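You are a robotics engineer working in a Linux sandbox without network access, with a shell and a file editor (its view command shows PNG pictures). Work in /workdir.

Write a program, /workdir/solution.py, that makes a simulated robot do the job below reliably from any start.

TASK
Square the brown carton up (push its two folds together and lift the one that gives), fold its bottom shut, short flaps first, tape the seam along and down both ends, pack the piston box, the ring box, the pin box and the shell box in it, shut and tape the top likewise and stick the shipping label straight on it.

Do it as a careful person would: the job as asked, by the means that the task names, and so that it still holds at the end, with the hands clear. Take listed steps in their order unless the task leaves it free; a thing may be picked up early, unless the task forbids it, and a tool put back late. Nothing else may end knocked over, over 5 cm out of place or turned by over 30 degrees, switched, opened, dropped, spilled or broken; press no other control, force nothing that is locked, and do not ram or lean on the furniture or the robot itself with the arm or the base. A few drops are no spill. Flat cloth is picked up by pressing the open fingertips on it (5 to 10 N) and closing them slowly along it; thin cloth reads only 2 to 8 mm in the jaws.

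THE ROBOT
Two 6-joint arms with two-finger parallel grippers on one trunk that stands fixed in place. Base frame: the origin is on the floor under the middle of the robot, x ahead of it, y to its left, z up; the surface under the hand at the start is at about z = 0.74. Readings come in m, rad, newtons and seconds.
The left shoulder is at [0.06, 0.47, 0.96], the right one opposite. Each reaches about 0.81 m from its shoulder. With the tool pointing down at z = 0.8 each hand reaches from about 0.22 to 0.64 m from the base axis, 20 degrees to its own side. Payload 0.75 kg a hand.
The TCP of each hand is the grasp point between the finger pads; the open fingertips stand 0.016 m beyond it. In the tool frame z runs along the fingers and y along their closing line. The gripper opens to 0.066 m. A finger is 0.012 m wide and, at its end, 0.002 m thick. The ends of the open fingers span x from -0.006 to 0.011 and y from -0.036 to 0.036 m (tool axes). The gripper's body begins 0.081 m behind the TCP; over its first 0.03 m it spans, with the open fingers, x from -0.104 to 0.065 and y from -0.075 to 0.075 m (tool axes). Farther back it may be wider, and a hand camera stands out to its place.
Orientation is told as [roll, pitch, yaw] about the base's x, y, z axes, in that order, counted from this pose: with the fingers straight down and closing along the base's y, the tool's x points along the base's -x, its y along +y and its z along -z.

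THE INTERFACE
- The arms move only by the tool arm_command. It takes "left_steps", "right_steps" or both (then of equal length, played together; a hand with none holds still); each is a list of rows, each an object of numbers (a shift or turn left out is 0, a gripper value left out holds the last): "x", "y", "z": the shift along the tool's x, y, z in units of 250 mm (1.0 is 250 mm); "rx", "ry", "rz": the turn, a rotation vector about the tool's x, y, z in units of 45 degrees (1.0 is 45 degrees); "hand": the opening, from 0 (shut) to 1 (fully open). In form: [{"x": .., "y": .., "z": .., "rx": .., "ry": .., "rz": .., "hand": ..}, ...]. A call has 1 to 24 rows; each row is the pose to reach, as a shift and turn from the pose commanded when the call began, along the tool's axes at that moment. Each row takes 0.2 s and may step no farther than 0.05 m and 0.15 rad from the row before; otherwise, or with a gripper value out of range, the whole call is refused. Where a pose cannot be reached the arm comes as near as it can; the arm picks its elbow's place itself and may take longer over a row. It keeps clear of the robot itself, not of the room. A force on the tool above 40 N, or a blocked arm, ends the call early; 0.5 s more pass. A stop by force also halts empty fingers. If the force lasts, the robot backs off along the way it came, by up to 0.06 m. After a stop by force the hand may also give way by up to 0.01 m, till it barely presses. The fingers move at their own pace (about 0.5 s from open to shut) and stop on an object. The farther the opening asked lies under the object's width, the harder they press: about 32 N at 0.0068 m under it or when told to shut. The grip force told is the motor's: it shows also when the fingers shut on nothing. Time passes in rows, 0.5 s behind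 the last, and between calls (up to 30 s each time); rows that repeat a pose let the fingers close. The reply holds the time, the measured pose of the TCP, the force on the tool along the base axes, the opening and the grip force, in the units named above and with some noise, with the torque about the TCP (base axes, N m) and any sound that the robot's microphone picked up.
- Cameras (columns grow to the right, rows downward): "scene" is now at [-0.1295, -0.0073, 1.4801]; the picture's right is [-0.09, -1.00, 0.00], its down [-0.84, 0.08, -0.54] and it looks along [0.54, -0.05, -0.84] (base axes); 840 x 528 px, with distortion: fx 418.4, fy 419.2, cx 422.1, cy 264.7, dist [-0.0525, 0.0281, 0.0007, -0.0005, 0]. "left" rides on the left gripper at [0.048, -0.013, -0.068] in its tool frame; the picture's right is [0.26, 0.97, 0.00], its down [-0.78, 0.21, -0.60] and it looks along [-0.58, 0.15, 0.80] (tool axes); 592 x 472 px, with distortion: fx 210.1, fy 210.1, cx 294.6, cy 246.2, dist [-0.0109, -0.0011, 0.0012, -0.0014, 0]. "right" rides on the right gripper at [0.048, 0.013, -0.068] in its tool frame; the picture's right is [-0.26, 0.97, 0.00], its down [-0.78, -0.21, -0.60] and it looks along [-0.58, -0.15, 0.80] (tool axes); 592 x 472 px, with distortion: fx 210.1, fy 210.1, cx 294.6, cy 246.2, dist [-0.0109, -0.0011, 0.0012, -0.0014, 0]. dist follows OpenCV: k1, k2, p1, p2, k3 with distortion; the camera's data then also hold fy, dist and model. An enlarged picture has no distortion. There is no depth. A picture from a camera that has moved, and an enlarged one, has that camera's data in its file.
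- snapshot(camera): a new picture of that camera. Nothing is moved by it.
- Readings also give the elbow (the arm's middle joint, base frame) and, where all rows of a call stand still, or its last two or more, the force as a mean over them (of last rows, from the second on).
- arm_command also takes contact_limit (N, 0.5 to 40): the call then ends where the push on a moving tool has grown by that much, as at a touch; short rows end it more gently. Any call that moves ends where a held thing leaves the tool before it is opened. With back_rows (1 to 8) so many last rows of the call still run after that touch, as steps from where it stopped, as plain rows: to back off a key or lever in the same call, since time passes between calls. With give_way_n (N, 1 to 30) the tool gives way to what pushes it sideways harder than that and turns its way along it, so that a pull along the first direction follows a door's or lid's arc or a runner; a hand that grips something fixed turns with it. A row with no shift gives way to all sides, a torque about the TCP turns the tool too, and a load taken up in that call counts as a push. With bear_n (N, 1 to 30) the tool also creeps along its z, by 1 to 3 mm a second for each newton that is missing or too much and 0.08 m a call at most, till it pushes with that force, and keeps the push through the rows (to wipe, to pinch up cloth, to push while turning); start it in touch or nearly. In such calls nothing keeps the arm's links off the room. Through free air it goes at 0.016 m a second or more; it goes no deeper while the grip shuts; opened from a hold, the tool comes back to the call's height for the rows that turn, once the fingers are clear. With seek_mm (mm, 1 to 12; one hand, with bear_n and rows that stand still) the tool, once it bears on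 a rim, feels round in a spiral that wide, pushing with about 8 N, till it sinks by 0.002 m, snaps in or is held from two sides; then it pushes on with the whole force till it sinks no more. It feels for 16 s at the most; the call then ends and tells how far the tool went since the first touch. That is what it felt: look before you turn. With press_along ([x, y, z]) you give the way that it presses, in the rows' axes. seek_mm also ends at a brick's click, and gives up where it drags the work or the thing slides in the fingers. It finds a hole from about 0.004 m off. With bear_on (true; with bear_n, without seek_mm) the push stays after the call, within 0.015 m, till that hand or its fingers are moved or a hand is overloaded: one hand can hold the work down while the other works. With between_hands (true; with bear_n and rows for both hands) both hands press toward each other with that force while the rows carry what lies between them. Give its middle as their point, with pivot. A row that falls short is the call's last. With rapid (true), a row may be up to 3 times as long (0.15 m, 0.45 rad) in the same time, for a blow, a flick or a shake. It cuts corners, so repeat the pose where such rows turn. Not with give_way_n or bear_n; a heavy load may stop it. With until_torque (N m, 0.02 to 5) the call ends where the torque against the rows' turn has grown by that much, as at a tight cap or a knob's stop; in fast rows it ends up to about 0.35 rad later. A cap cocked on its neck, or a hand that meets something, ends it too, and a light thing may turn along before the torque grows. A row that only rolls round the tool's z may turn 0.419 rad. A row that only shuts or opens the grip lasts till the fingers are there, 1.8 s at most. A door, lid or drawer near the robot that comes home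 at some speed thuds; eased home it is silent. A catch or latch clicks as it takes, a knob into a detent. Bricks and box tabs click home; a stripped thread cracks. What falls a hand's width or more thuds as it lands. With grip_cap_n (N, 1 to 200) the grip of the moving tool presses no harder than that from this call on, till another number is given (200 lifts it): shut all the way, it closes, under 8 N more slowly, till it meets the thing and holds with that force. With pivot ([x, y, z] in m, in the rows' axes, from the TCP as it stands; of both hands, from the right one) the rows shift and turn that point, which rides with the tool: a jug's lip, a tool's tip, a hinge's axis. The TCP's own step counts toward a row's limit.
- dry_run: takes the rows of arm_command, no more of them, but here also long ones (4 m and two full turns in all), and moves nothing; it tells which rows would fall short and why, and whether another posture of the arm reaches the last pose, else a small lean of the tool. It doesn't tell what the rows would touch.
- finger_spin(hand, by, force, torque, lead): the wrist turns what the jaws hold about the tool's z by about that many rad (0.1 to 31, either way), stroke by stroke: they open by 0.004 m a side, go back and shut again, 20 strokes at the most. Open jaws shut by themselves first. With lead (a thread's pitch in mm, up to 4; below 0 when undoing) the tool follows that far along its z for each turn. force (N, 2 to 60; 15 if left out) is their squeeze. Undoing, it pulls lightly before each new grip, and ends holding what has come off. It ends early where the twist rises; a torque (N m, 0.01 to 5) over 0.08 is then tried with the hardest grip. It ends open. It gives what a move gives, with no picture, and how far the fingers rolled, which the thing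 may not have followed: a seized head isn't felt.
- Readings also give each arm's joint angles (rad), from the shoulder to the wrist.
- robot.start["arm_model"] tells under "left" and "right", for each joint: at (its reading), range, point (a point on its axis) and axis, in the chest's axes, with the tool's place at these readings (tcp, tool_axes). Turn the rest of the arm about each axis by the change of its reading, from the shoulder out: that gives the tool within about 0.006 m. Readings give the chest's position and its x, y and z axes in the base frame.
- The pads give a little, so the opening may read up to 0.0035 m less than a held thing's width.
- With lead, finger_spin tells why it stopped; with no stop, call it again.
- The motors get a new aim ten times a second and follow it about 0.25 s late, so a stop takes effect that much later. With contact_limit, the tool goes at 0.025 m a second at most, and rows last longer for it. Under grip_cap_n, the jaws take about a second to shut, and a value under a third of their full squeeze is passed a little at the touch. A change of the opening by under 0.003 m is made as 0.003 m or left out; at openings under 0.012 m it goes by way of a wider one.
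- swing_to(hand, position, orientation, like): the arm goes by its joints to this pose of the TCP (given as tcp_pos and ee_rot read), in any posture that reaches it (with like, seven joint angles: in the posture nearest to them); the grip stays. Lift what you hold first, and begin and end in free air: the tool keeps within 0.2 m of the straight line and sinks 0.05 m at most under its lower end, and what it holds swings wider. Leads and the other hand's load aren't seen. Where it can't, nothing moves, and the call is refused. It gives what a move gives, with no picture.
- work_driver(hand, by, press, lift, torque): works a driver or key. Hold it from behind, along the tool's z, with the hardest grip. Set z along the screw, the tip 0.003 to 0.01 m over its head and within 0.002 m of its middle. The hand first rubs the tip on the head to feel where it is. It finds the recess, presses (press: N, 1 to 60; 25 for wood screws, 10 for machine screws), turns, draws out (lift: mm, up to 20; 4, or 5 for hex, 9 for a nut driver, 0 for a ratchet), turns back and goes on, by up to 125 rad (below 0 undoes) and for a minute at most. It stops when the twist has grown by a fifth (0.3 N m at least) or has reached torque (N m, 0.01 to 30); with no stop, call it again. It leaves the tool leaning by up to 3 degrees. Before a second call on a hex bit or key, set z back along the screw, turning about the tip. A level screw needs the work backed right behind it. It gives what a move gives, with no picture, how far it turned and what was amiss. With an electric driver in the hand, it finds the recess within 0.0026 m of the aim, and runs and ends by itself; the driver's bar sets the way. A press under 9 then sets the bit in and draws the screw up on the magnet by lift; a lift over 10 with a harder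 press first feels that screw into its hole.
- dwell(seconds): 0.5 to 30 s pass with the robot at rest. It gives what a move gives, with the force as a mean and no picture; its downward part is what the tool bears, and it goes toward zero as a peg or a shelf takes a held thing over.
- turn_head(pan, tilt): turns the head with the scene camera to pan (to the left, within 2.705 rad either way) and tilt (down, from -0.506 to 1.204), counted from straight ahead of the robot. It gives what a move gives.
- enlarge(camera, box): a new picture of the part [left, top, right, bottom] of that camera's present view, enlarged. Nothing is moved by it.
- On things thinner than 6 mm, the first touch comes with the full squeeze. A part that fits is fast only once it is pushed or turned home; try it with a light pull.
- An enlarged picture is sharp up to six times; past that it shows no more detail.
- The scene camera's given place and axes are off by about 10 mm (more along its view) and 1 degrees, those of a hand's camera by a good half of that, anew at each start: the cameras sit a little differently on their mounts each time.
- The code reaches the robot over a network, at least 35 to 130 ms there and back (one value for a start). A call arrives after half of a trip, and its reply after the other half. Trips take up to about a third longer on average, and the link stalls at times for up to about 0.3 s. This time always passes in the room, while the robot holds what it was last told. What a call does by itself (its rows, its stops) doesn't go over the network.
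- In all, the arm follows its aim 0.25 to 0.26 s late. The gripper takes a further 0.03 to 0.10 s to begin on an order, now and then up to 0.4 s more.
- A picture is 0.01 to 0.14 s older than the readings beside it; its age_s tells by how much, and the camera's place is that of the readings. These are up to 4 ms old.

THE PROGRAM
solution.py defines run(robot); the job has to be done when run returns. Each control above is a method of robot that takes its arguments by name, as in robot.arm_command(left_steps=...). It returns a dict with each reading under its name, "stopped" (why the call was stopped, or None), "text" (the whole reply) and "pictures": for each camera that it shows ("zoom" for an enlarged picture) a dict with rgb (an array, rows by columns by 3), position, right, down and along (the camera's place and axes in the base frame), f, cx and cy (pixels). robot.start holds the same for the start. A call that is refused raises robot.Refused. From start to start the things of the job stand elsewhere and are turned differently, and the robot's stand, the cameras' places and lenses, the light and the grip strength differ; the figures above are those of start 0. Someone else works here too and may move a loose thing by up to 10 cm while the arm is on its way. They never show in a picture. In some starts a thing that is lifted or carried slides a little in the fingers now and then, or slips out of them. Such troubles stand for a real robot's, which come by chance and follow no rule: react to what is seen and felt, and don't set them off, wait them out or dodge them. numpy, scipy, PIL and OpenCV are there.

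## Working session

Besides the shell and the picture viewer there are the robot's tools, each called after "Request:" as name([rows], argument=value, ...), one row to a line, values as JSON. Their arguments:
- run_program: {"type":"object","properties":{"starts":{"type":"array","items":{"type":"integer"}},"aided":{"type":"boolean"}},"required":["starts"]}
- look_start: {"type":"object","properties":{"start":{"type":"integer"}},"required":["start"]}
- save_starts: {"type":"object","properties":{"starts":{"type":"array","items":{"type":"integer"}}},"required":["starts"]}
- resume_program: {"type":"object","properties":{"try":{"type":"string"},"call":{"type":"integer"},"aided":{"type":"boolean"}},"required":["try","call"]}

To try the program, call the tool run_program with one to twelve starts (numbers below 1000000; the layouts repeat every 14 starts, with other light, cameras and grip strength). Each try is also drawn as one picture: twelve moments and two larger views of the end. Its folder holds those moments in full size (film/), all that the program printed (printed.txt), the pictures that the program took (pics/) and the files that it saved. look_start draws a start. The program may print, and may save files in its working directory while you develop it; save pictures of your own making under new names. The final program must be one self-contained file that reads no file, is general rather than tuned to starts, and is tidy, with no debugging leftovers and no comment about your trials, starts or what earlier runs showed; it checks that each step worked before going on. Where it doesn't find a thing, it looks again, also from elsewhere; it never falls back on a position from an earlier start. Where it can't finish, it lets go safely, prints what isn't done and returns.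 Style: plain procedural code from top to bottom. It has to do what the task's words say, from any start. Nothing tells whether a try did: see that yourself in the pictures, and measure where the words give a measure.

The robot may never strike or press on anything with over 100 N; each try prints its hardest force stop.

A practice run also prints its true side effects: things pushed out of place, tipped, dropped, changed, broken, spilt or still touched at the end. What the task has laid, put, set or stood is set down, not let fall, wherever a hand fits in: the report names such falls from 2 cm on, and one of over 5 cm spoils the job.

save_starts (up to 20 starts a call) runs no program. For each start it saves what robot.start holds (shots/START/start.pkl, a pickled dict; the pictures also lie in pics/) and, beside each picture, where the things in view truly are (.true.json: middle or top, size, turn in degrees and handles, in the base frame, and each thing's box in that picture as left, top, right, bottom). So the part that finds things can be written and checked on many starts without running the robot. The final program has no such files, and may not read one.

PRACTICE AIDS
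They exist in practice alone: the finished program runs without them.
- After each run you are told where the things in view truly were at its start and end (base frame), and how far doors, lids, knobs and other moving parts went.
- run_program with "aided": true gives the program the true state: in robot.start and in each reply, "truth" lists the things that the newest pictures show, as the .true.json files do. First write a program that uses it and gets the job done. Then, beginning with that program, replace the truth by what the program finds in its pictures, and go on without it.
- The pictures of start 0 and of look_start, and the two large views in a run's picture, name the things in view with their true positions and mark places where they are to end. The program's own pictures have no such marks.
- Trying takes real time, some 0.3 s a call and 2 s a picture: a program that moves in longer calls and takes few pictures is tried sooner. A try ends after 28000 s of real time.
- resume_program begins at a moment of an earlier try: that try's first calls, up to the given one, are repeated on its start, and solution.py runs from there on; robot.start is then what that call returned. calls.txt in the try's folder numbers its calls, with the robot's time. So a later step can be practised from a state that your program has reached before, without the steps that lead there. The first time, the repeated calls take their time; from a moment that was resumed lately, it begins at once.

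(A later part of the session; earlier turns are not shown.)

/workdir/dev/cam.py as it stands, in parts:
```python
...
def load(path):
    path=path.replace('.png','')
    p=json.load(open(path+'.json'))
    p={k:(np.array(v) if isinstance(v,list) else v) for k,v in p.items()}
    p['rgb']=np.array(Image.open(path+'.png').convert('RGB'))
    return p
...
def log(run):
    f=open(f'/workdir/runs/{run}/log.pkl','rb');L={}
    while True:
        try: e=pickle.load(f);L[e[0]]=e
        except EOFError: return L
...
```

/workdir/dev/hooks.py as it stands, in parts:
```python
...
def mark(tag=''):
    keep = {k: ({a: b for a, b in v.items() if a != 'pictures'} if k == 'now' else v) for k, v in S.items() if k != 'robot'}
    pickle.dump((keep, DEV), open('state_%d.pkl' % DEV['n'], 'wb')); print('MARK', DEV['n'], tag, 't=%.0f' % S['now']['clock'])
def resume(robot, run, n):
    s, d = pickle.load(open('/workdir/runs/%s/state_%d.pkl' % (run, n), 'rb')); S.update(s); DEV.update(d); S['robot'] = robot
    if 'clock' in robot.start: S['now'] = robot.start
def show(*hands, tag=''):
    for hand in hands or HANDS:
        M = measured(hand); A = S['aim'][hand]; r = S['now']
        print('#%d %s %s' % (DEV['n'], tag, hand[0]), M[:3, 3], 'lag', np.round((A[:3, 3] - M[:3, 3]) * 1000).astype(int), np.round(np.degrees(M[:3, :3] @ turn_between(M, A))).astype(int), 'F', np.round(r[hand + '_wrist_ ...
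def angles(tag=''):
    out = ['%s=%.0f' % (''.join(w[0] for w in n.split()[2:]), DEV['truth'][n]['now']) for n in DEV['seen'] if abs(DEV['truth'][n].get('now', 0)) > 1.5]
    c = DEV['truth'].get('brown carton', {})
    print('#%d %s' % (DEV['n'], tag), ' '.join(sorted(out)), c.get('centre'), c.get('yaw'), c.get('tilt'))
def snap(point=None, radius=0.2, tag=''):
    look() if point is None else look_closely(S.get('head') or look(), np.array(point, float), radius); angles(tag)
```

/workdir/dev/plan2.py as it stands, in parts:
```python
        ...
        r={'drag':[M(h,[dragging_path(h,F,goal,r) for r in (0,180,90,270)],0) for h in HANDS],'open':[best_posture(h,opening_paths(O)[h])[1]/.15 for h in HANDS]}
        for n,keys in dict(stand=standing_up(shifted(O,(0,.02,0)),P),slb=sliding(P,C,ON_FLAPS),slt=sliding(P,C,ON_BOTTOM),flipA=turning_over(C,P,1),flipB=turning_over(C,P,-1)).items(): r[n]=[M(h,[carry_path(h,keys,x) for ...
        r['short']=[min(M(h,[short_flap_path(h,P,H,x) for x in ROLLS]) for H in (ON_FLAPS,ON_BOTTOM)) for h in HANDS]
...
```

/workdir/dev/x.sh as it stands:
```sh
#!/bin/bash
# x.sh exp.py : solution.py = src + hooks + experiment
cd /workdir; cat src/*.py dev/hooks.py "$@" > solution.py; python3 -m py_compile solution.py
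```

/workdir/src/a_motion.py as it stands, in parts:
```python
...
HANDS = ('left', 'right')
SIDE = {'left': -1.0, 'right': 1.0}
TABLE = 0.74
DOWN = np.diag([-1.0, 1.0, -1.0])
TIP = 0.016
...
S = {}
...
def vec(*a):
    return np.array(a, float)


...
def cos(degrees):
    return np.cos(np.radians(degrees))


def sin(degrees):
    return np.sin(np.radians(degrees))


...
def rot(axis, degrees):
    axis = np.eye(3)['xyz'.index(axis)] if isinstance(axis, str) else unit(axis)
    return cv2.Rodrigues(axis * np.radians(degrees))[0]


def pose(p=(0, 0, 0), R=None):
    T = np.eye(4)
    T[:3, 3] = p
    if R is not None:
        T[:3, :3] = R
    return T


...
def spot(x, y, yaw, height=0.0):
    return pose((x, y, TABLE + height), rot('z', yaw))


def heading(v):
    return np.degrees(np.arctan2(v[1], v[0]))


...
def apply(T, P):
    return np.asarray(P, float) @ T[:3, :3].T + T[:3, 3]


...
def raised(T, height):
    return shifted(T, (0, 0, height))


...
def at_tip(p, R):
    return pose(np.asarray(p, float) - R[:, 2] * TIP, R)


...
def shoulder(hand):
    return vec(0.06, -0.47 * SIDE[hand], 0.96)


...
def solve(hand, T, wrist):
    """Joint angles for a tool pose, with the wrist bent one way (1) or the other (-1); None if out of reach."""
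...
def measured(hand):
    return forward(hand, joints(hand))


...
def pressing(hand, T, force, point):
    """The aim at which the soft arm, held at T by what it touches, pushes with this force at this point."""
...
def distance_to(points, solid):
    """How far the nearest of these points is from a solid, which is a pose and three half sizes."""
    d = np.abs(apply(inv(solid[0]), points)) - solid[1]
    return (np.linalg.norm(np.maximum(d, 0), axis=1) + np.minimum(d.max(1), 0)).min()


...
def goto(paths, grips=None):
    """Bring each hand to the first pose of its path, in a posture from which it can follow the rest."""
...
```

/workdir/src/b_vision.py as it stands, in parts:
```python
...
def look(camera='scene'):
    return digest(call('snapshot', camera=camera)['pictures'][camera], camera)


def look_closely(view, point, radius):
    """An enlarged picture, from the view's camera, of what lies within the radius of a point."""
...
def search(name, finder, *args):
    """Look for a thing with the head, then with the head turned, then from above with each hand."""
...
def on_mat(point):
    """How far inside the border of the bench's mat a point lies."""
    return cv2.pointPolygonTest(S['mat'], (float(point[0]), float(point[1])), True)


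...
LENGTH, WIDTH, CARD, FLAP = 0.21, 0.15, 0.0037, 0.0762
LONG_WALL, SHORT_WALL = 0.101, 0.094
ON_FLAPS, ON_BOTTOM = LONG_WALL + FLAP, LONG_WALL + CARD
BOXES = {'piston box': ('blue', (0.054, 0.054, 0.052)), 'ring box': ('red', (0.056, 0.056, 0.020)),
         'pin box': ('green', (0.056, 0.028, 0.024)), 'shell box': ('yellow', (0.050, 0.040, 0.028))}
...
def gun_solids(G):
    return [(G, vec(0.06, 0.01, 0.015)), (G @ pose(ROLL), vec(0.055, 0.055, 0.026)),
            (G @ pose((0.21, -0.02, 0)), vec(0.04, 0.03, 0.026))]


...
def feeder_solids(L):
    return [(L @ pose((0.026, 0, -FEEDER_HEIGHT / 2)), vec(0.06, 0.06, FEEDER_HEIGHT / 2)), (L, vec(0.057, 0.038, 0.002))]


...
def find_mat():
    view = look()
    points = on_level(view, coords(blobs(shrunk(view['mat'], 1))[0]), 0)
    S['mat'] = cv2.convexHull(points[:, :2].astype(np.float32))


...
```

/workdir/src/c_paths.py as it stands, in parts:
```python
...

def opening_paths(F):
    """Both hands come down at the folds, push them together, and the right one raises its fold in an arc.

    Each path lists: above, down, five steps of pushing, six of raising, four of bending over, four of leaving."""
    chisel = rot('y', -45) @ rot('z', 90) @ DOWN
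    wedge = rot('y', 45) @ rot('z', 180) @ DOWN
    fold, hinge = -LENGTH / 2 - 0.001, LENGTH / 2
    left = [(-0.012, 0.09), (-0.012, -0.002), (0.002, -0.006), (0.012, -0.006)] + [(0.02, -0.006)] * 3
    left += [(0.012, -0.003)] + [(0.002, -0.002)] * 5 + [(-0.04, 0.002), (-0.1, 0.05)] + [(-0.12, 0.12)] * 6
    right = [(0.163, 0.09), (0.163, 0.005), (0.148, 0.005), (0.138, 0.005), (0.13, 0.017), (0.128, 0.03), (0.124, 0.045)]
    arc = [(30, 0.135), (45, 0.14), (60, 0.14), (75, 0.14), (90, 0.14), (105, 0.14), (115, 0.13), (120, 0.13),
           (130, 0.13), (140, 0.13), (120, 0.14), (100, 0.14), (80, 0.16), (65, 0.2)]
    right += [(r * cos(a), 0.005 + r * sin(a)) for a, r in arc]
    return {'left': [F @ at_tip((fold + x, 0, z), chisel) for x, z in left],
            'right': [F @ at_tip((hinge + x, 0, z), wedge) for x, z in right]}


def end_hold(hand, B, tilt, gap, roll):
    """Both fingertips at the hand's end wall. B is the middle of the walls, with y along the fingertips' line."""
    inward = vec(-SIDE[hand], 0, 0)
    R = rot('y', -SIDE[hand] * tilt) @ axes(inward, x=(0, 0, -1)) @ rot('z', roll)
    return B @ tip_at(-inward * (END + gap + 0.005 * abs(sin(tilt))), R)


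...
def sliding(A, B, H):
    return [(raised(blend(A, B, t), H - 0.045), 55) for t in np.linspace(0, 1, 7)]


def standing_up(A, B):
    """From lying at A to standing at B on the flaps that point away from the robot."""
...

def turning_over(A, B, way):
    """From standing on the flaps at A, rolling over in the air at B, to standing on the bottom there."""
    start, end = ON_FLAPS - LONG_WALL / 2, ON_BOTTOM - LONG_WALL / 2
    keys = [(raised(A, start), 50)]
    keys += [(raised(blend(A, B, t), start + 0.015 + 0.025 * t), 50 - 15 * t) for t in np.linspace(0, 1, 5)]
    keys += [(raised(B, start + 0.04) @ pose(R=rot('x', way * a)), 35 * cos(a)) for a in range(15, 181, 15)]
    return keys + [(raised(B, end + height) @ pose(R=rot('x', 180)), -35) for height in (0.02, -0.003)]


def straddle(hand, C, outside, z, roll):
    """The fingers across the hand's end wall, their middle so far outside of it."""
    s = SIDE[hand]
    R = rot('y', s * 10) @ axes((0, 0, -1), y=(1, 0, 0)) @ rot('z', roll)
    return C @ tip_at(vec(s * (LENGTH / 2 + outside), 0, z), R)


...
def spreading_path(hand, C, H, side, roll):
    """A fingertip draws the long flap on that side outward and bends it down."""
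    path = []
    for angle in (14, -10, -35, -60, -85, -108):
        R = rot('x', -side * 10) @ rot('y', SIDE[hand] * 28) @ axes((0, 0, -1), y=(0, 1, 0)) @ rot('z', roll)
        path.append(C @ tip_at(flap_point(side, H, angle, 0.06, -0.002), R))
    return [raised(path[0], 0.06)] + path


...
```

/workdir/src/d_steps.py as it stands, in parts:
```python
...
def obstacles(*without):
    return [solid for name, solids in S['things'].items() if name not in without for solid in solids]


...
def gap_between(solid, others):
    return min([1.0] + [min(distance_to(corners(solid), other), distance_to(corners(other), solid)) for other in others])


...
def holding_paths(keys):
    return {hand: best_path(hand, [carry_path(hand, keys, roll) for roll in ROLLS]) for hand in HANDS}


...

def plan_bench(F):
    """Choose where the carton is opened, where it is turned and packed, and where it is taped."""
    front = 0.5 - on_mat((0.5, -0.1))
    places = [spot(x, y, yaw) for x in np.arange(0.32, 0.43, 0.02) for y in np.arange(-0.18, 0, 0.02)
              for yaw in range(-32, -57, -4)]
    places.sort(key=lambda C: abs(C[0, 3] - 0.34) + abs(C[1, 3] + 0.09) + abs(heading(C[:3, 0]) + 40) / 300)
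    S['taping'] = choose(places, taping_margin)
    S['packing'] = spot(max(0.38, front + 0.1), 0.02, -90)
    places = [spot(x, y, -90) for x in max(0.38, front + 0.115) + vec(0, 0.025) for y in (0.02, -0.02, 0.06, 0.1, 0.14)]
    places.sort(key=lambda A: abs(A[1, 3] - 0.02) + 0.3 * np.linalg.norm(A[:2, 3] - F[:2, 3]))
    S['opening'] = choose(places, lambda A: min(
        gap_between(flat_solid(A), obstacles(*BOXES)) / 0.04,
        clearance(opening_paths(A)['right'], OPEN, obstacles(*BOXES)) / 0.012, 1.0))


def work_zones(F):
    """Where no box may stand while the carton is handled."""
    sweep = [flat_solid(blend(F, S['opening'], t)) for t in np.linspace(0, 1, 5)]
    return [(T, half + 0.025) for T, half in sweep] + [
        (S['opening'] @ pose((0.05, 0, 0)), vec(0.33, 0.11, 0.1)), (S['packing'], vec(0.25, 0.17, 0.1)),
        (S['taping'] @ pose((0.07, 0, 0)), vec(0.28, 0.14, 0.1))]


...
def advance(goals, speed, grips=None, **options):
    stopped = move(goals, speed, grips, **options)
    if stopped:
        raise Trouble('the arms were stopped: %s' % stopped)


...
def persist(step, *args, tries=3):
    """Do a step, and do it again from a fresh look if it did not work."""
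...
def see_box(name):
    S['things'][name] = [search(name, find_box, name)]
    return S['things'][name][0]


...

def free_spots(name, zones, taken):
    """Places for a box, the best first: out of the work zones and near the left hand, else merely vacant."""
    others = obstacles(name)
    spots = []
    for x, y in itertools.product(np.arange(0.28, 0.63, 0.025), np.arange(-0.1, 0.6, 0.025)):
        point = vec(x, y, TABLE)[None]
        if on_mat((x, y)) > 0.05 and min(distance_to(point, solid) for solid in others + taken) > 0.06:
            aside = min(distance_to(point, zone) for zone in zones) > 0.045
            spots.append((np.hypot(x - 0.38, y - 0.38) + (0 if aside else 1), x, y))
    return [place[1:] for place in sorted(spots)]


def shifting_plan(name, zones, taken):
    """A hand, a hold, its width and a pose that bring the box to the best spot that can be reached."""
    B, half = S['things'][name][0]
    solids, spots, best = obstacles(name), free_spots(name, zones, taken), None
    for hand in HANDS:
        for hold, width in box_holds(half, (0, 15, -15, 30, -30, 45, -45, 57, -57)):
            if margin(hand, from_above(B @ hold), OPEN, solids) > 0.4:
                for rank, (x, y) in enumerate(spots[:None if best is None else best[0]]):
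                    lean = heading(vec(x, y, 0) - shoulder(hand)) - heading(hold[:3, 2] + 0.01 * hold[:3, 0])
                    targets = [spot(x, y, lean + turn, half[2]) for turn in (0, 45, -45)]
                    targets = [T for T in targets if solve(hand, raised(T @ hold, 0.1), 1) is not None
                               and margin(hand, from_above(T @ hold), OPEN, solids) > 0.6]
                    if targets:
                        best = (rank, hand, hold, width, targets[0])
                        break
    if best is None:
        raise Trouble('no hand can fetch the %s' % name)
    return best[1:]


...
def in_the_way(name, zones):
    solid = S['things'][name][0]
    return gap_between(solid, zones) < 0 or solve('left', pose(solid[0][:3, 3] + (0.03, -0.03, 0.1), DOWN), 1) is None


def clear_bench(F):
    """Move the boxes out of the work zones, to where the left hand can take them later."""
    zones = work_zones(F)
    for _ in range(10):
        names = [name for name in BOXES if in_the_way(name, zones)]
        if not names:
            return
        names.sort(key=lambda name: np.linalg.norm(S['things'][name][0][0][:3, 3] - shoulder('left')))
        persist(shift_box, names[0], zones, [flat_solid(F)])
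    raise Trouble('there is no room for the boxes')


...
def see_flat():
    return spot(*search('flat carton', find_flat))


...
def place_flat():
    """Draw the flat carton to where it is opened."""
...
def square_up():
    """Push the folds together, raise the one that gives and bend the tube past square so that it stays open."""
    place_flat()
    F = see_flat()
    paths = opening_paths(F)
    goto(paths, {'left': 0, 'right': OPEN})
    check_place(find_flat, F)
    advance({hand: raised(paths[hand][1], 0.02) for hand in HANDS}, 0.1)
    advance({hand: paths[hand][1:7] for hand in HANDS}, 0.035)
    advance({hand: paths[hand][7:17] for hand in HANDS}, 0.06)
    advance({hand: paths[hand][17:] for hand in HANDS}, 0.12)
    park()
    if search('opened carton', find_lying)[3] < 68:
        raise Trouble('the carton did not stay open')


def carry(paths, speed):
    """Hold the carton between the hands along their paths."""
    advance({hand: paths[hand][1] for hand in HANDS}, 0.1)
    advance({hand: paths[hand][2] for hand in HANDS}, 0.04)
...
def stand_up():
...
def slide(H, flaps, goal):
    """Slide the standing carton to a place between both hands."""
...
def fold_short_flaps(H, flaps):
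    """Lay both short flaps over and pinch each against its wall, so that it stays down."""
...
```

```bash
cd /workdir && python3 - <<'E'
p='src/c_paths.py'; s=open(p).read()
s=s.replace("H - 0.045), 55) for","H - 0.04), 64) for")
a=s.index('def turning_over'); b=s.index('def straddle')
s=s[:a]+'''def turning_over(A, B, way):
    """From standing on the flaps at A, rolling over in the air, to standing on the bottom at B."""
    start, end = ON_FLAPS - LONG_WALL / 2, ON_BOTTOM - LONG_WALL / 2
    keys = [(raised(A, start), 35), (raised(B, start + 0.035), 35)]
    keys += [(raised(B, start + 0.035) @ pose(R=rot('x', way * a)), 35 * cos(a)) for a in range(15, 181, 15)]
    return keys + [(raised(B, end + height) @ pose(R=rot('x', 180)), -35) for height in (0.02, -0.003)]


'''+s[b:]
s=s.replace("R = rot('x', -side * 10) @ rot('y', SIDE[hand] * 28)","R = rot('x', 8 * (side < 0)) @ rot('y', SIDE[hand] * 33)")
open(p,'w').write(s)
p='src/d_steps.py'; s=open(p).read()
s=s.replace("""        (S['opening'] @ pose((0.05, 0, 0)), vec(0.33, 0.11, 0.1)), (S['packing'], vec(0.25, 0.17, 0.1)),
        (S['taping'] @ pose((0.07, 0, 0)), vec(0.28, 0.14, 0.1))]""","""        (S['opening'] @ pose((0.05, 0, 0)), vec(0.33, 0.06, 0.1)), (S['packing'], vec(0.14, 0.17, 0.1)),
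        (S['packing'], vec(0.33, 0.05, 0.1)), (S['taping'] @ pose((0.09, 0, 0)), vec(0.26, 0.14, 0.1))]""")
s=s.replace("aside = min(distance_to(point, zone) for zone in zones) > 0.045","aside = min(distance_to(point, zone) for zone in zones) > 0.045 and handy(x + 0.01, y - 0.01)")
s=s.replace("""    solid = S['things'][name][0]
    return gap_between(solid, zones) < 0 or solve('left', pose(solid[0][:3, 3] + (0.03, -0.03, 0.1), DOWN), 1) is None""","""    solid = S['things'][name][0]
    return gap_between(solid, zones) < 0 or not handy(*solid[0][:2, 3])""")
s=s.replace('''def free_spots(''','''def handy(x, y):
    """Whether the left hand can come straight down on this place."""
    return np.linalg.norm(vec(x, y) - shoulder('left')[:2]) < 0.565


def free_spots(''')
open(p,'w').write(s)
p='dev/plan2.py'; s=open(p).read()
s=s.replace("turning_over(C,P,","turning_over(P,P,")
open(p,'w').write(s)
E
time python3 dev/plan2.py
```

```text
0 tape (0.40 -0.10 -48) 0.99 pack (0.38 0.02 -90) open (0.42 0.02 -90) 1s | pin  l t0 (0.38 0.40) | shel l t0 (0.46 0.42) | pist l t0 (0.51 0.35) | ring l t0 (0.56 0.45) 1s 
    weak {} skew 35 35
1 tape (0.34 -0.14 -56) 1.00 pack (0.38 0.02 -90) open (0.41 0.06 -90) 2s | pin  l t0 (0.38 0.40) | ring l t0 (0.36 0.47) | shel l t0 (0.28 0.37) | pist r t57 (0.33 0.20) | pist l t0 (0.48 0.40) 2s 
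    weak {} skew 48 35
2 tape (0.40 -0.14 -52) 1.00 pack (0.38 0.02 -90) open (0.42 0.02 -90) 2s | shel l t0 (0.38 0.40) | ring l t0 (0.48 0.37) | pist l t15 (0.53 0.30) | pin  l t15 (0.56 0.42) 2s 
    weak {} skew 48 48
3 tape (0.36 -0.08 -40) 1.00 pack (0.38 0.02 -90) open (0.38 0.02 -90) 0s | pin  l t0 (0.51 0.30) | pist l t0 (0.38 0.30) | pist l t0 (0.38 0.30) | pist l t0 (0.38 0.30) | pist l t0 (0.38 0.30) | pist l t0 (0.38 0.30) | pist l t0 (0.38 0.30) | pist l t0 (0.38 0.30) | pist l t0 (0.38 0.30) 1s 
    weak {'stand': [-0.1, 1.0], 'flipA': [0.6, 1.0], 'flipB': [0.6, 1.0]} skew 20 0
4 tape (0.36 -0.08 -40) 1.00 pack (0.38 0.02 -90) open (0.41 0.02 -90) 0s | pin  l t0 (0.38 0.40) | shel l t0 (0.48 0.37) | pist l t0 (0.53 0.30) | ring l t30 (0.56 0.42) 1s 
    weak {} skew 20 0
5 tape (0.36 -0.08 -40) 1.00 pack (0.38 0.02 -90) open (0.38 0.02 -90) 0s | pin  l t0 (0.38 0.40) | shel l t0 (0.48 0.37) | ring l t0 (0.51 0.27) | pist l t0 (0.56 0.42) 0s 
    weak {} skew 20 0
6 tape (0.34 -0.14 -56) 1.00 pack (0.38 0.02 -90) open (0.41 0.06 -90) 1s | ring l t0 (0.36 0.40) | shel l t0 (0.46 0.40) | pin  l t15 (0.28 0.35) 1s 
    weak {} skew 48 35
7 tape (0.38 -0.08 -44) 1.00 pack (0.38 0.02 -90) open (0.41 0.06 -90) 1s | pin  l t0 (0.38 0.40) | pist l t0 (0.36 0.47) | shel l t0 (0.48 0.40) | ring l t0 (0.46 0.50) 1s 
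    weak {} skew 20 20
8 tape (0.34 -0.18 -56) 0.92 pack (0.38 0.02 -90) open (0.41 0.02 -90) 4s | shel l t0 (0.38 0.40) | ring l t0 (0.28 0.37) | pin  l t0 (0.48 0.37) | pist r t57 (0.33 0.20) | pist l t0 (0.28 0.27) 4s 
    weak {} skew 48 48
9 tape (0.36 -0.08 -40) 1.00 pack (0.38 0.02 -90) open (0.41 0.10 -90) 0s | pin  l t0 (0.38 0.45) | shel l t0 (0.48 0.42) | pist l t30 (0.28 0.45) 1s 
    weak {} skew 20 0
10 tape (0.38 -0.12 -52) 1.00 pack (0.38 0.02 -90) open (0.38 0.02 -90) 1s | pist l t0 (0.38 0.40) | ring l t15 (0.46 0.45) | shel l t15 (0.33 0.47) 1s 
    weak {} skew 48 35
11 tape (0.38 -0.10 -48) 1.00 pack (0.38 0.02 -90) open (0.38 0.10 -90) 0s | ring l t0 (0.46 0.42) | pist l t15 (0.48 0.52) 1s 
    weak {} skew 35 35
12 tape (0.36 -0.08 -44) 1.00 pack (0.38 0.02 -90) open (0.41 0.14 -90) 1s | pin  l t0 (0.38 0.47) | ring l t0 (0.28 0.42) | pist l t45 (0.48 0.47) 1s 
    weak {} skew 20 20
13 tape (0.34 -0.12 -52) 0.97 pack (0.38 0.02 -90) open (0.41 0.10 -90) 1s | shel l t0 (0.33 0.42) | ring l t0 (0.43 0.45) | pin  l t15 (0.28 0.35) 1s 
    weak {} skew 35 35
real	0m22.611s
user	0m22.724s
sys	0m0.056s
```

```bash
cd /workdir && python3 - <<'E'
p='src/d_steps.py'; s=open(p).read()
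a=s.index('def handy'); b=s.index('def shifting_plan')
s=s[:a]+'''def left_reach(point):
    return np.linalg.norm(point[:2] - shoulder('left')[:2])


def free_spots(name, zones, taken):
    """Places for a box, the best first: out of the work zones and near the left hand, else merely vacant."""
    others = obstacles(name)
    spots = []
    for x, y in itertools.product(np.arange(0.27, 0.66, 0.02), np.arange(-0.1, 0.6, 0.02)):
        point = vec(x, y, TABLE)
        if on_mat(point) > 0.045 and min(distance_to([point], solid) for solid in others + taken) > 0.06:
            aside = min([1.0] + [distance_to([point], zone) for zone in zones]) > 0.045 and left_reach(point) < 0.67
            spots.append((np.hypot(x - 0.38, y - 0.38) + (0 if aside else 1), x, y))
    return [place[1:] for place in sorted(spots)]


'''+s[b:]
s=s.replace("not handy(*solid[0][:2, 3])","left_reach(solid[0][:3, 3]) > 0.68")
s=s.replace("names.sort(key=lambda name: np.linalg.norm(S['things'][name][0][0][:3, 3] - shoulder('left')))\n        persist(shift_box, names[0], zones,","nearest = min(names, key=lambda name: left_reach(S['things'][name][0][0][:3, 3]))\n        persist(shift_box, nearest, zones,")
s=s.replace('''def plan_bench(F):''','''def see_gun():
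    G = search('tape gun', find_gun)
    S['things']['gun'] = gun_solids(G)
    return G


def see_label():
    L = search('shipping label', find_label)
    S['things']['feeder'] = feeder_solids(L)
    return L


def survey():
    S['gun home'] = see_gun()
    see_label()
    for name in BOXES:
        see_box(name)


def plan_bench(F):''')
open(p,'w').write(s)
E
python3 dev/plan2.py 3 8 0
cat > dev/e1.py <<'E'
POINTS={6:81,5:86,3:86,11:82}
def which(robot):
    best=None
    for s,n in POINTS.items():
        st=pickle.load(open('/workdir/runs/036_start%d/state_%d.pkl'%(s,n),'rb'))[0]
        d=abs(st['now']['clock']-robot.start['clock']) if 'clock' in robot.start else np.abs(robot.start['pictures'][list(robot.start['pictures'])[0]]['position']-st['head']['pose'][:3,3]).sum()
        if best is None or d<best[0]: best=(d,s,n)
    return best[1:]
def xyz(T): return '(%.3f %.3f %.0f)'%(T[0,3],T[1,3],heading(T[:3,0]))
def run(robot):
    s,n=6,81
    resume(robot,'036_start%d'%s,n); S['things']={}; S.pop('head'); find_mat()
    survey(); F=see_flat(); plan_bench(F); print([xyz(S[k]) for k in ('opening','packing','taping')])
    clear_bench(F); mark('cleared')
    place_flat(); angles(xyz(see_flat())); mark('placed')
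    square_up(); angles(search('c',find_lying)); mark('open')
    stand_up(); angles(xyz(S['carton'])+str(S['flaps'])); mark('stands')
    fold_short_flaps(ON_FLAPS,(0,0,0,0)); snap(); mark('short')
    slide(ON_FLAPS,(0,100,0,100),S['taping']); angles(xyz(S['carton'])+str(S['flaps'])); mark('at taping')
E
dev/x.sh dev/e1.py
```

```text
3 tape (0.36 -0.08 -40) 1.00 pack (0.38 0.02 -90) open (0.38 0.02 -90) 0s | pin  l t0 (0.27 0.32) | pist l t0 (0.49 0.32) | shel l t0 (0.27 0.22) | ring r t45 (0.37 0.16) | ring l t0 (0.49 0.22) 1s 
    weak {} skew 20 0
8 tape (0.34 -0.18 -56) 0.92 pack (0.38 0.02 -90) open (0.41 0.02 -90) 4s | shel l t0 (0.37 0.40) | ring l t0 (0.47 0.38) | pin  l t0 (0.29 0.44) | pist r t57 (0.29 0.22) 5s 
    weak {} skew 48 48
0 tape (0.40 -0.10 -48) 0.99 pack (0.38 0.02 -90) open (0.42 0.02 -90) 1s | pin  l t0 (0.37 0.40) | shel l t0 (0.45 0.42) | pist l t0 (0.51 0.36) 1s 
    weak {} skew 35 35
```

Request:
resume_program(try="036_start6", call=81, aided=true)

```text
start 6: the program crashed; ended at 295 s after 85 calls; force stops 1, the hardest at 40 N; side effects: none; picture: runs/037_start6/film.png
truly, at the start (base frame, m): brown carton middle [0.415, 0.035, 0.742], turned -90.0 degrees; piston box middle [0.56, 0.275, 0.766], turned -33.0 degrees; brown carton inside top [0.37, 0.035, 0.818], turned -90.0 degrees; ring box middle [0.335, 0.339, 0.75], turned -177.0 degrees; pin box middle [0.611, 0.187, 0.752], turned -18.0 degrees; shell box middle [0.448, 0.37, 0.754], turned -120.0 degrees; shipping label middle [0.615, -0.31, 0.815], turned -90.0 degrees; brown carton back bottom flap middle [0.326, -0.115, 0.751], turned to 0.0 degrees (shut 90.0, open 0.0); brown carton back wall middle [0.415, -0.115, 0.751],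 turned to 178.0 degrees (shut 90.0, open 0.0); brown carton front bottom flap middle [0.326, 0.035, 0.742], turned to 0.0 degrees (shut 90.0, open 0.0); brown carton left bottom flap middle [0.33, 0.065, 0.748], turned to 0.0 degrees (shut 90.0, open 0.0); brown carton left wall middle [0.415, 0.065, 0.748], turned to 2.0 degrees (shut 90.0, open 0.0); brown carton back top flap middle [0.504, -0.115, 0.751], turned to 0.0 degrees (shut 90.0, open 0.0); brown carton front top flap middle [0.504, 0.035, 0.742], turned to 0.0 degrees (shut 90.0, open 0.0); brown carton left top flap middle [0.5, 0.065, 0.748], turned to 0.0 degrees (shut 90.0, open 0.0); label feeder middle [0.641, -0.31, 0.777], turned -90.0 degrees
truly, at the end (base frame, m): brown carton middle [0.408, 0.059, 0.742], turned -91.0 degrees; piston box middle [0.56, 0.275, 0.766], turned -33.0 degrees; brown carton inside top [0.364, 0.06, 0.818], turned -91.0 degrees; ring box middle [0.366, 0.398, 0.75], turned 32.0 degrees; pin box middle [0.611, 0.187, 0.752], turned -18.0 degrees; shell box middle [0.469, 0.404, 0.754], turned 36.0 degrees; shipping label middle [0.615, -0.31, 0.815], turned -90.0 degrees; brown carton left wall middle [0.409, 0.089, 0.748], turned to 2.0 degrees (shut 90.0, open 0.0); brown carton right wall middle [0.405, -0.121, 0.744], turned to 2.0 degrees (shut 90.0, open 0.0); brown carton right top flap middle [0.49, -0.122, 0.744], turned to 0.0 degrees (shut 90.0, open 0.0); brown carton left top flap middle [0.494, 0.088, 0.748], turned to 0.0 degrees (shut 90.0, open 0.0); brown carton back wall middle [0.406, -0.09, 0.751], turned to 178.0 degrees (shut 90.0, open 0.0); brown carton left bottom flap middle [0.324, 0.091, 0.748], turned to 0.0 degrees (shut 90.0, open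 0.0); brown carton right bottom flap middle [0.32, -0.119, 0.744], turned to 0.0 degrees (shut 90.0, open 0.0); brown carton back top flap middle [0.495, -0.092, 0.751], turned to 0.0 degrees (shut 90.0, open 0.0); brown carton front top flap middle [0.497, 0.058, 0.742], turned to 0.1 degrees (shut 90.0, open 0.0)
truly, parts that move: brown carton back bottom flap turns from 90 (shut) to 0 (open) degrees: 0 at the start, 0 to 0 on the way, 0 at the end; brown carton back wall turns from 90 (shut) to 0 (open) degrees: 178 at the start, 178 to 178 on the way, 178 at the end; brown carton front bottom flap turns from 90 (shut) to 0 (open) degrees: 0 at the start, 0 to 0.1 on the way, 0.1 at the end; brown carton left bottom flap turns from 90 (shut) to 0 (open) degrees: 0 at the start, 0 to 0 on the way, 0 at the end; brown carton left wall turns from 90 (shut) to 0 (open) degrees: 2 at the start, 2 to 2 on the way, 2 at the end; brown carton back top flap turns from 90 (shut) to 0 (open) degrees: 0 at the start, 0 to 0 on the way, 0 at the end; brown carton front top flap turns from 90 (shut) to 0 (open) degrees: 0 at the start, 0 to 0.1 on the way, 0.1 at the end; brown carton left top flap turns from 90 (shut) to 0 (open) degrees: 0 at the start, 0 to 0 on the way, 0 at the end
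['(0.405 0.060 -90)', '(0.380 0.020 -90)', '(0.340 -0.140 -56)']
MARK 144 cleared t=271
#157 (0.407 0.057 -91)  [0.408, 0.059, 0.742] -91.0 0
MARK 157 placed t=286
  #166 advance STOPPED: stopped in row 8 (left hand): the force on the tool passed its limit at 40 N (the readings are from after the 
Traceback (most recent call last):
  File "solution.py", line 1488, in run
    square_up(); angles(search('c',find_lying)); mark('open')
    ~~~~~~~~~^^
  File "solution.py", line 1363, in square_up
    advance({hand: paths[hand][1:7] for hand in HANDS}, 0.035)
    ~~~~~~~^^^^^^^^^^^^^^^^^^^^^^^^^^^^^^^^^^^^^^^^^^^^^^^^^^^
  File "solution.py", line 1166, in advance
    raise Trouble('the arms were stopped: %s' % stopped)
<run_path>.Trouble: the arms were stopped: stopped in row 8 (left hand): the force on the tool passed its limit at 40 N (the readings are from after the stop); the commanded pose is now the measured one
```

```bash
cd /workdir && cat > dev/lg.py <<'E'
#!/usr/bin/env python3
"""lg.py run first last : tip positions, lag and force per call"""
exec(open('/workdir/dev/off.py').read())
L=cam.log(sys.argv[1])
for n in range(int(sys.argv[2]),int(sys.argv[3])+1):
    if n not in L or 'clock' not in L[n][3]: continue
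    _,name,args,r,st=L[n]; S.update(st); S['now']=r
    out=[]
    for h in HANDS:
        if h+'_steps' in args or len(sys.argv)>4:
            M=measured(h); out.append('%s tip %s lag %s F %s o%.0f'%(h[0],np.round((apply(M,(0,0,TIP))-(0,0,TABLE))*1000).astype(int),np.round((S['aim'][h][:3,3]-M[:3,3])*1000).astype(int),np.round(r[h+'_wrist_force']).astype(int),r[h+'_opening']*1000))
    print(n,' | '.join(out),'STOP' if r.get('stopped') else '')
E
chmod +x dev/lg.py; dev/lg.py 037_start6 150 166; cut -c1-150 runs/006_start6/printed.txt | head -24; grep -c . src/*.py
```

```text
150 l tip [414  53  22] lag [ 2  2 -1] F [ 1 -1  2] o0 | r tip [ 415 -139   23] lag [ 1 -1 -3] F [1 1 1] o0 
151 l tip [407  76  17] lag [ -5  12 -19] F [ 4 -8  6] o0 | r tip [ 415 -118   17] lag [-13   0 -18] F [ 0 -8 16] o0 
152 l tip [407  83  81] lag [ 0 -1  0] F [ 0  1 -2] o0 | r tip [ 408 -112   78] lag [0 0 3] F [-1 -2 -2] o0 
153 l tip [483 311 581] lag [0 1 2] F [ 0  0 -2] o0 | r tip [ 483 -310  592] lag [-1  3 -1] F [ 0  0 -3] o0 
162 l tip [412 173  95] lag [-2  1 -5] F [ 1 -1  2] o0 | r tip [ 404 -212   91] lag [-2  0 -1] F [1 0 1] o66 
165 l tip [409 174  20] lag [ 1  1 -2] F [-3  1  2] o0 | r tip [ 402 -212   24] lag [0 1 1] F [-4 -2  2] o66 
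166 l tip [413 168   5] lag [ -4 -25 -11] F [0 0 0] o0 | r tip [ 408 -206    8] lag [-6 33 37] F [ 2  2 -1] o66 STOP
#6  l p [0.408 0.162 0.751] lag mm [ 7 -1 -6] deg [ 0.1 -0.5  0.5] F [-16.2, 16.3, 26.0] o 0.0 22.0
#6  r p [ 0.411 -0.242  0.757] lag mm [ 4  1 -1] deg [ 0.3 -0.4 -0.5] F [-9.9, -4.2, 10.5] o 0.065 0.1
  #7 arm_command STOPPED: row 2 (left hand): the force on the tool passed its limit at 42 N (the readings
#7  l p [0.409 0.161 0.751] lag mm [0 0 0] deg [0. 0. 0.] F [-12.6, 13.0, 19.3] o 0.0 21.8
#7  r p [ 0.412 -0.241  0.758] lag mm [0 0 0] deg [0. 0. 0.] F [0.7, 0.5, 1.0] o 0.066 0.1
#11  bbf=0.0 btf=0.0 bw=178.0 fbf=0.0 ftf=0.0 lbf=0.0 ltf=0.0 lw=2.0 rbf=-0.0 [0.415, 0.035, 0.742] -90.0 0
MARK 11  t=11
#12  l p [0.42  0.149 0.751] lag mm [ -5 -13  -6] deg [ 0.1  0.1 -0.9] F [-9.1, 21.7, 14.6] o 0.0 22.2
#12  r p [ 0.414 -0.233  0.759] lag mm [ 1 13 -2] deg [ 0.6 -0.3  0.1] F [-8.2, -17.5, 8.7] o 0.066 0.2
#12 (0, 0.01) bbf=0.0 btf=0.0 bw=178.0 fbf=0.1 ftf=0.0 lbf=0.0 ltf=0.0 lw=2.0 rbf=-0.0 [0.423, 0.036, 0.742] -91.0 0
#13  l p [0.425 0.149 0.751] lag mm [-10 -20  -6] deg [-0.2  0.1 -2. ] F [-11.8, 30.3, 18.4] o 0.0 21.7
#13  r p [ 0.415 -0.232  0.758] lag mm [ 0 21  8] deg [ 1.1 -0.9  0.6] F [-6.6, -24.5, 9.2] o 0.066 0.1
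#13 (0.01, 0.018) bbf=0.0 btf=0.0 bw=178.0 fbf=0.1 ftf=0.1 lbf=0.0 ltf=0.0 lw=2.0 rbf=0.0 [0.427, 0.036, 0.742] -92.0 0
#14  l p [0.426 0.148 0.751] lag mm [-11 -20  -6] deg [-0.3  0.1 -2.1] F [-9.8, 27.4, 15.6] o 0.0 21.8
#14  r p [ 0.414 -0.232  0.76 ] lag mm [ 1 21 17] deg [ 1.6 -2.2  1.5] F [1.3, -16.7, -3.8] o 0.066 0.0
#14 (0.02, 0.018) bbf=0.0 btf=0.0 bw=178.0 fbf=0.1 ftf=0.1 lbf=0.0 ltf=0.0 lw=2.0 rbf=0.0 [0.427, 0.036, 0.742] -92.0 0
#15  l p [0.426 0.148 0.751] lag mm [-11 -22  -6] deg [-0.3  0.1 -2.1] F [-9.4, 29.2, 17.0] o 0.0 22.0
#15  r p [ 0.416 -0.232  0.768] lag mm [-1 22 18] deg [ 2.  -2.3  1.8] F [-1.4, -18.8, -3.4] o 0.066 0.1
#15 (0.03, 0.02) bbf=0.0 btf=0.0 bw=174.9 fbf=0.1 ftf=0.1 lbf=0.0 ltf=0.0 lw=5.1 rbf=0.0 [0.428, 0.035, 0.742] -92.0 0
#16  l p [0.428 0.147 0.751] lag mm [-13 -23  -6] deg [-0.3  0.2 -2.2] F [-13.0, 31.4, 19.4] o 0.0 21.9
#16  r p [ 0.418 -0.231  0.777] lag mm [-3 24 20] deg [ 2.  -2.   1.9] F [0.9, -23.4, -1.6] o 0.066 0.0
#16 (0.04, 0.022) bbf=0.0 btf=0.0 bw=171.7 fbf=0.3 ftf=0.1 lbf=0.0 ltf=0.0 lw=8.3 rbf=0.0 [0.43, 0.034, 0.742] -92.0 0
src/a_motion.py:285
src/b_vision.py:413
src/c_paths.py:102
src/d_steps.py:298
```

```bash
cd /workdir && python3 - <<'E'
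p='src/c_paths.py'; s=open(p).read()
a=s.index('def opening_paths'); b=s.index('def end_hold')
s=s[:a]+'''def opening_paths(F):
    """Both hands come down at the folds, push them together, and the right one raises its fold in an arc.

    Each path lists: above, down, five steps of pushing, six of raising, four of bending over, four of leaving."""
    chisel = rot('y', -45) @ rot('z', 90) @ DOWN
    wedge = rot('y', 45) @ rot('z', 180) @ DOWN
    left = [(-0.014, 0.09), (-0.014, 0.0014)] + [(-0.002, 0.0014)] * 11 + [(-0.04, 0.005), (-0.1, 0.05)] + [(-0.12, 0.12)] * 6
    right = [(0.165, 0.09), (0.165, 0.0064)] + [(0.152, z) for z in (0.0064, 0.0064, 0.012, 0.022, 0.034)]
    arc = [(30, 0.138), (45, 0.14), (60, 0.14), (75, 0.14), (90, 0.14), (105, 0.14), (115, 0.13), (120, 0.13),
           (130, 0.13), (140, 0.13), (120, 0.14), (100, 0.14), (80, 0.16), (65, 0.2)]
    right += [(r * cos(a), 0.005 + r * sin(a)) for a, r in arc]
    return {'left': [F @ at_tip((x - LENGTH / 2, 0, z), chisel) for x, z in left],
            'right': [F @ at_tip((x + LENGTH / 2, 0, z), wedge) for x, z in right]}


'''+s[b:]
open(p,'w').write(s)
p='src/d_steps.py'; s=open(p).read()
a=s.index("    advance({hand: raised(paths[hand][1], 0.02) for hand in HANDS}, 0.1)\n    advance({hand: paths[hand][1:7]"); b=s.index("    advance({hand: paths[hand][7:17]")
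s=s[:a]+'''    advance({hand: raised(paths[hand][1], 0.02) for hand in HANDS}, 0.1)
    advance({hand: raised(paths[hand][1], -0.004) for hand in HANDS}, 0.04)
    for hand in HANDS:
        level = measured(hand)[2, 3] - paths[hand][1][2, 3]
        print('level', hand, level)
        paths[hand] = [raised(T, level) for T in paths[hand]]
        for k, push in enumerate((0, 0, 8, 18, 20, 22, 22, 12, 8, 6, 4, 3, 2) if hand == 'left' else (0, 0, 8, 18, 20, 22, 22)):
            T = paths[hand][k]
            paths[hand][k] = pressing(hand, T, -SIDE[hand] * push * F[:3, 0] - (0, 0, 2), apply(T, (0, 0, TIP)))
    for k in range(2, 7):
        advance({hand: paths[hand][k] for hand in HANDS}, 0.035); show(); snap()
'''+s[b:]
open(p,'w').write(s)
E
python3 - <<'E'
p='/workdir/dev/e1.py'; s=open(p).read()
open('/workdir/dev/hooks.py','a').write('''def xyz(T): return '(%.3f %.3f %.0f)'%(T[0,3],T[1,3],heading(T[:3,0]))
''')
open(p,'w').write('''def run(robot):
    resume(robot,'037_start6',157)
    square_up(); angles(search('c',find_lying)); mark('open')
    stand_up(); angles(xyz(S['carton'])+str(S['flaps'])); mark('stands')
    fold_short_flaps(ON_FLAPS,(0,0,0,0)); snap(); mark('short')
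    slide(ON_FLAPS,(0,100,0,100),S['taping']); angles(xyz(S['carton'])+str(S['flaps'])); mark('at taping')
''')
E
dev/x.sh dev/e1.py
```

```text
(no output)
```

Request:
resume_program(try="037_start6", call=157, aided=true)

```text
start 6: the program crashed; ended at 338 s after 43 calls; force stops 0; side effects: none; picture: runs/038_start6/film.png
truly, at the start (base frame, m): brown carton middle [0.415, 0.035, 0.742], turned -90.0 degrees; piston box middle [0.56, 0.275, 0.766], turned -33.0 degrees; brown carton inside top [0.37, 0.035, 0.818], turned -90.0 degrees; ring box middle [0.335, 0.339, 0.75], turned -177.0 degrees; pin box middle [0.611, 0.187, 0.752], turned -18.0 degrees; shell box middle [0.448, 0.37, 0.754], turned -120.0 degrees; shipping label middle [0.615, -0.31, 0.815], turned -90.0 degrees; brown carton back bottom flap middle [0.326, -0.115, 0.751], turned to 0.0 degrees (shut 90.0, open 0.0); brown carton back wall middle [0.415, -0.115, 0.751], turned to 178.0 degrees (shut 90.0, open 0.0); brown carton front bottom flap middle [0.326, 0.035, 0.742], turned to 0.0 degrees (shut 90.0, open 0.0); brown carton left bottom flap middle [0.33, 0.065, 0.748], turned to 0.0 degrees (shut 90.0, open 0.0); brown carton left wall middle [0.415, 0.065, 0.748], turned to 2.0 degrees (shut 90.0, open 0.0); brown carton back top flap middle [0.504, -0.115, 0.751], turned to 0.0 degrees (shut 90.0, open 0.0); brown carton front top flap middle [0.504, 0.035, 0.742], turned to 0.0 degrees (shut 90.0, open 0.0); brown carton left top flap middle [0.5, 0.065, 0.748], turned to 0.0 degrees (shut 90.0, open 0.0); label feeder middle [0.641, -0.31, 0.777], turned -90.0 degrees
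truly, at the end (base frame, m): brown carton middle [0.338, 0.015, 0.866], turned -59.0 degrees; piston box middle [0.56, 0.275, 0.766], turned -33.0 degrees; brown carton inside top [0.404, 0.054, 0.911], turned -59.0 degrees; ring box middle [0.366, 0.398, 0.75], turned 32.0 degrees; pin box middle [0.611, 0.187, 0.752], turned -18.0 degrees; shell box middle [0.469, 0.404, 0.754], turned 36.0 degrees; shipping label middle [0.615, -0.31, 0.815], turned -90.0 degrees
truly, parts that move: brown carton back bottom flap turns from 90 (shut) to 0 (open) degrees: 0 at the start, 0 to 0 on the way, 0 at the end; brown carton back wall turns from 90 (shut) to 0 (open) degrees: 178 at the start, 45 to 178 on the way, 114.6 at the end; brown carton front bottom flap turns from 90 (shut) to 0 (open) degrees: 0 at the start, 0 to 0.7 on the way, 0.7 at the end; brown carton left bottom flap turns from 90 (shut) to 0 (open) degrees: 0 at the start, 0 to 0 on the way, 0 at the end; brown carton left wall turns from 90 (shut) to 0 (open) degrees: 2 at the start, 2 to 135 on the way, 65.4 at the end; brown carton back top flap turns from 90 (shut) to 0 (open) degrees: 0 at the start, 0 to 0 on the way, 0 at the end; brown carton front top flap turns from 90 (shut) to 0 (open) degrees: 0 at the start, 0 to 1 on the way, 1 at the end; brown carton left top flap turns from 90 (shut) to 0 (open) degrees: 0 at the start, -0.1 to 0 on the way, -0.1 at the end
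level left 0.0008814267894737826
level right 0.0018199688681360682
#167  l [0.409 0.174 0.755] lag [-3 -6  0] [ 0  0 -1] F [-2  8  1] o 0.0 
#167  r [ 0.401 -0.212  0.761] lag [-3  7 -1] [0 0 1] F [-1 -7  1] o 65.7 
#168  bw=178 lw=2 rw=2 [0.409, 0.059, 0.742] -91.0 0
#169  l [0.41  0.174 0.755] lag [ -8 -17   4] [-1  0 -2] F [-3 20 -1] o 0.0 
#169  r [ 0.401 -0.211  0.761] lag [-6 16  3] [1 0 2] F [ -2 -20  -1] o 65.7 
#170  bw=178 lw=2 rw=2 [0.41, 0.059, 0.742] -91.0 0
#171  l [0.41  0.173 0.755] lag [ -8 -18   5] [-1  0 -2] F [-3 20  0] o 0.0 
#171  r [ 0.401 -0.212  0.764] lag [-6 18  7] [ 2 -1  2] F [  1 -18  -4] o 65.7 
#172  bw=178 lw=2 rw=2 [0.41, 0.058, 0.742] -91.0 1
#173  l [0.41  0.172 0.756] lag [-10 -19   5] [-1  0 -2] F [-3 23  0] o 0.0 
#173  r [ 0.403 -0.211  0.774] lag [-9 19  7] [2 0 2] F [  4 -21  -3] o 65.7 
#174  bw=173 lw=7 rw=7 [0.411, 0.058, 0.742] -91.0 0
#175  l [0.411 0.172 0.757] lag [-10 -18   3] [-1  0 -2] F [-2 20  1] o 0.0 
#175  r [ 0.403 -0.209  0.789] lag [-9 18  4] [1 0 2] F [  3 -18   0] o 65.7 
#176  bw=167 lw=13 rw=13 [0.412, 0.057, 0.743] -91.0 1
#184 [  0.413   0.066 -90.71   83.623] bw=96 [0.415, 0.068, 0.742] -91.0 0
MARK 184 open t=316
#198 (0.413 0.028 -59)[-0.046 -1.263 13.174  0.784]  [0.338, 0.015, 0.866] -59.0 90
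MARK 198 stands t=338
Traceback (most recent call last):
  File "solution.py", line 1485, in run
    fold_short_flaps(ON_FLAPS,(0,0,0,0)); snap(); mark('short')
    ~~~~~~~~~~~~~~~~^^^^^^^^^^^^^^^^^^^^
  File "solution.py", line 1430, in fold_short_flaps
    rolls = {hand: choose(ROLLS, lambda roll: margin(hand, short_flap_path(hand, C, H, roll), OPEN, obstacles()))
                   ~~~~~~^^^^^^^^^^^^^^^^^^^^^^^^^^^^^^^^^^^^^^^^^^^^^^^^^^^^^^^^^^^^^^^^^^^^^^^^^^^^^^^^^^^^^^^^
  File "solution.py", line 251, in choose
    raise Trouble('no free way for the arms')
<run_path>.Trouble: no free way for the arms
```

```bash
cd /workdir && dev/lg.py 038_start6 185 198; ls runs/038_start6/film
```

```text
187 l tip [419 196 154] lag [-4 -1 -2] F [0 0 2] o60 | r tip [409 -80 153] lag [ 2 -1 -1] F [1 0 1] o60 
190 l tip [418 197  84] lag [-3 -2 -2] F [2 0 1] o60 | r tip [408 -79  83] lag [ 4 -2 -1] F [1 1 1] o60 
191 l tip [416 161  81] lag [-1 -3  0] F [-4  4  2] o60 | r tip [412 -47  81] lag [0 4 1] F [-4 -5  2] o60 
192 l tip [389 123 155] lag [ -7  -2 -13] F [ 2 -1  0] o60 | r tip [389 -77 154] lag [ -6  -4 -12] F [2 1 2] o60 
193 l tip [385 120 143] lag [-1  1 -1] F [3 1 1] o60 | r tip [385 -80 142] lag [-1 -1  0] F [1 0 0] o60 
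194 l tip [385 159 126] lag [-1  0  0] F [ 3 -1 -4] o60 | r tip [ 383 -118  126] lag [1 0 0] F [ 4  2 -4] o60 
195 l tip [385 160 196] lag [-1 -1  0] F [ 2 -1 -3] o60 | r tip [ 386 -119  195] lag [-2  0  1] F [ 3  2 -4] o60 
196 l tip [229 207 725] lag [ 0  1 -4] F [-1  1 -3] o60 | r tip [ 242 -216  739] lag [-1 -2  3] F [ 0  0 -2] o60 
00_201s.png
01_229s.png
02_261s.png
03_287s.png
04_292s.png
05_297s.png
06_298s.png
07_301s.png
08_317s.png
09_320s.png
10_338s.png
11_338s.png
```

View /workdir/runs/038_start6/film.png

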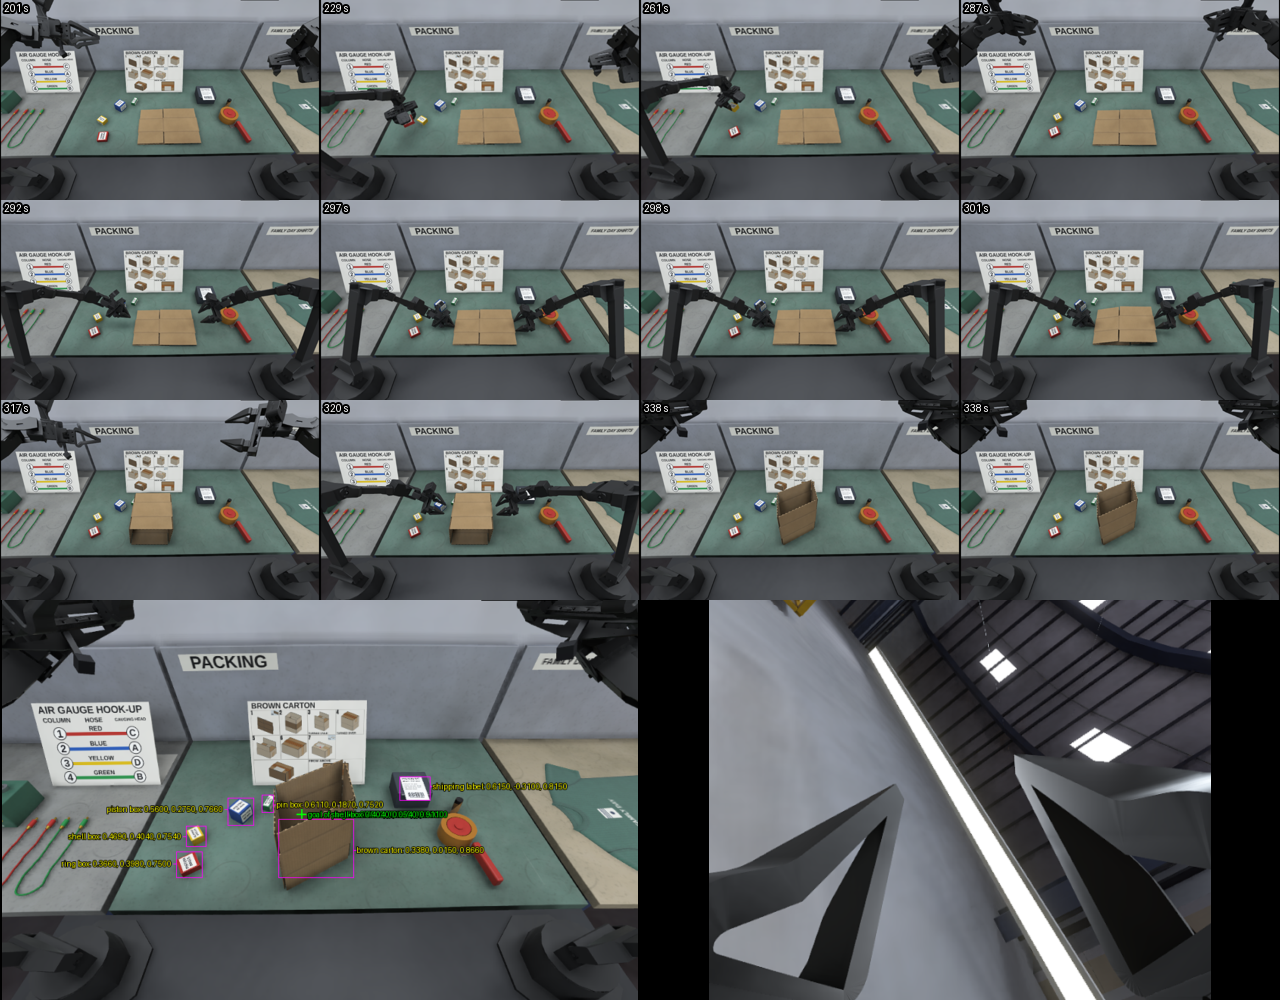

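```bash
cd /workdir && python3 - <<'E'
p='src/d_steps.py'; s=open(p).read()
s=s.replace("        print('level', hand, level)\n","").replace("""    for k in range(2, 7):
        advance({hand: paths[hand][k] for hand in HANDS}, 0.035); show(); snap()
""","""    advance({hand: paths[hand][2:7] for hand in HANDS}, 0.03)
""")
open(p,'w').write(s)
E
cat > dev/e1.py <<'E'
def run(robot):
    resume(robot,'038_start6',184)
    x, y, yaw, shear = search('opened carton', find_lying)
    A = spot(x, y, yaw) @ pose((WIDTH / 2 * cos(shear), 0, 0))
    paths = holding_paths(standing_up(A, S['packing']))
    goto(paths, dict.fromkeys(HANDS, 0.06)); v=look()
    for k in range(1,len(paths['left'])-2):
        advance({hand: paths[hand][k] for hand in HANDS}, 0.06, turn=.4)
        look_closely(v,vec(.4,.03,.85),.22); angles(str([np.round((apply(measured(h),(0.004,0,TIP))-(0,0,TABLE))*1000).astype(int) for h in HANDS])+str([round(S['now'][h+'_wrist_force'][1]) for h in HANDS]))
E
dev/x.sh dev/e1.py
```

```text
(no output)
```

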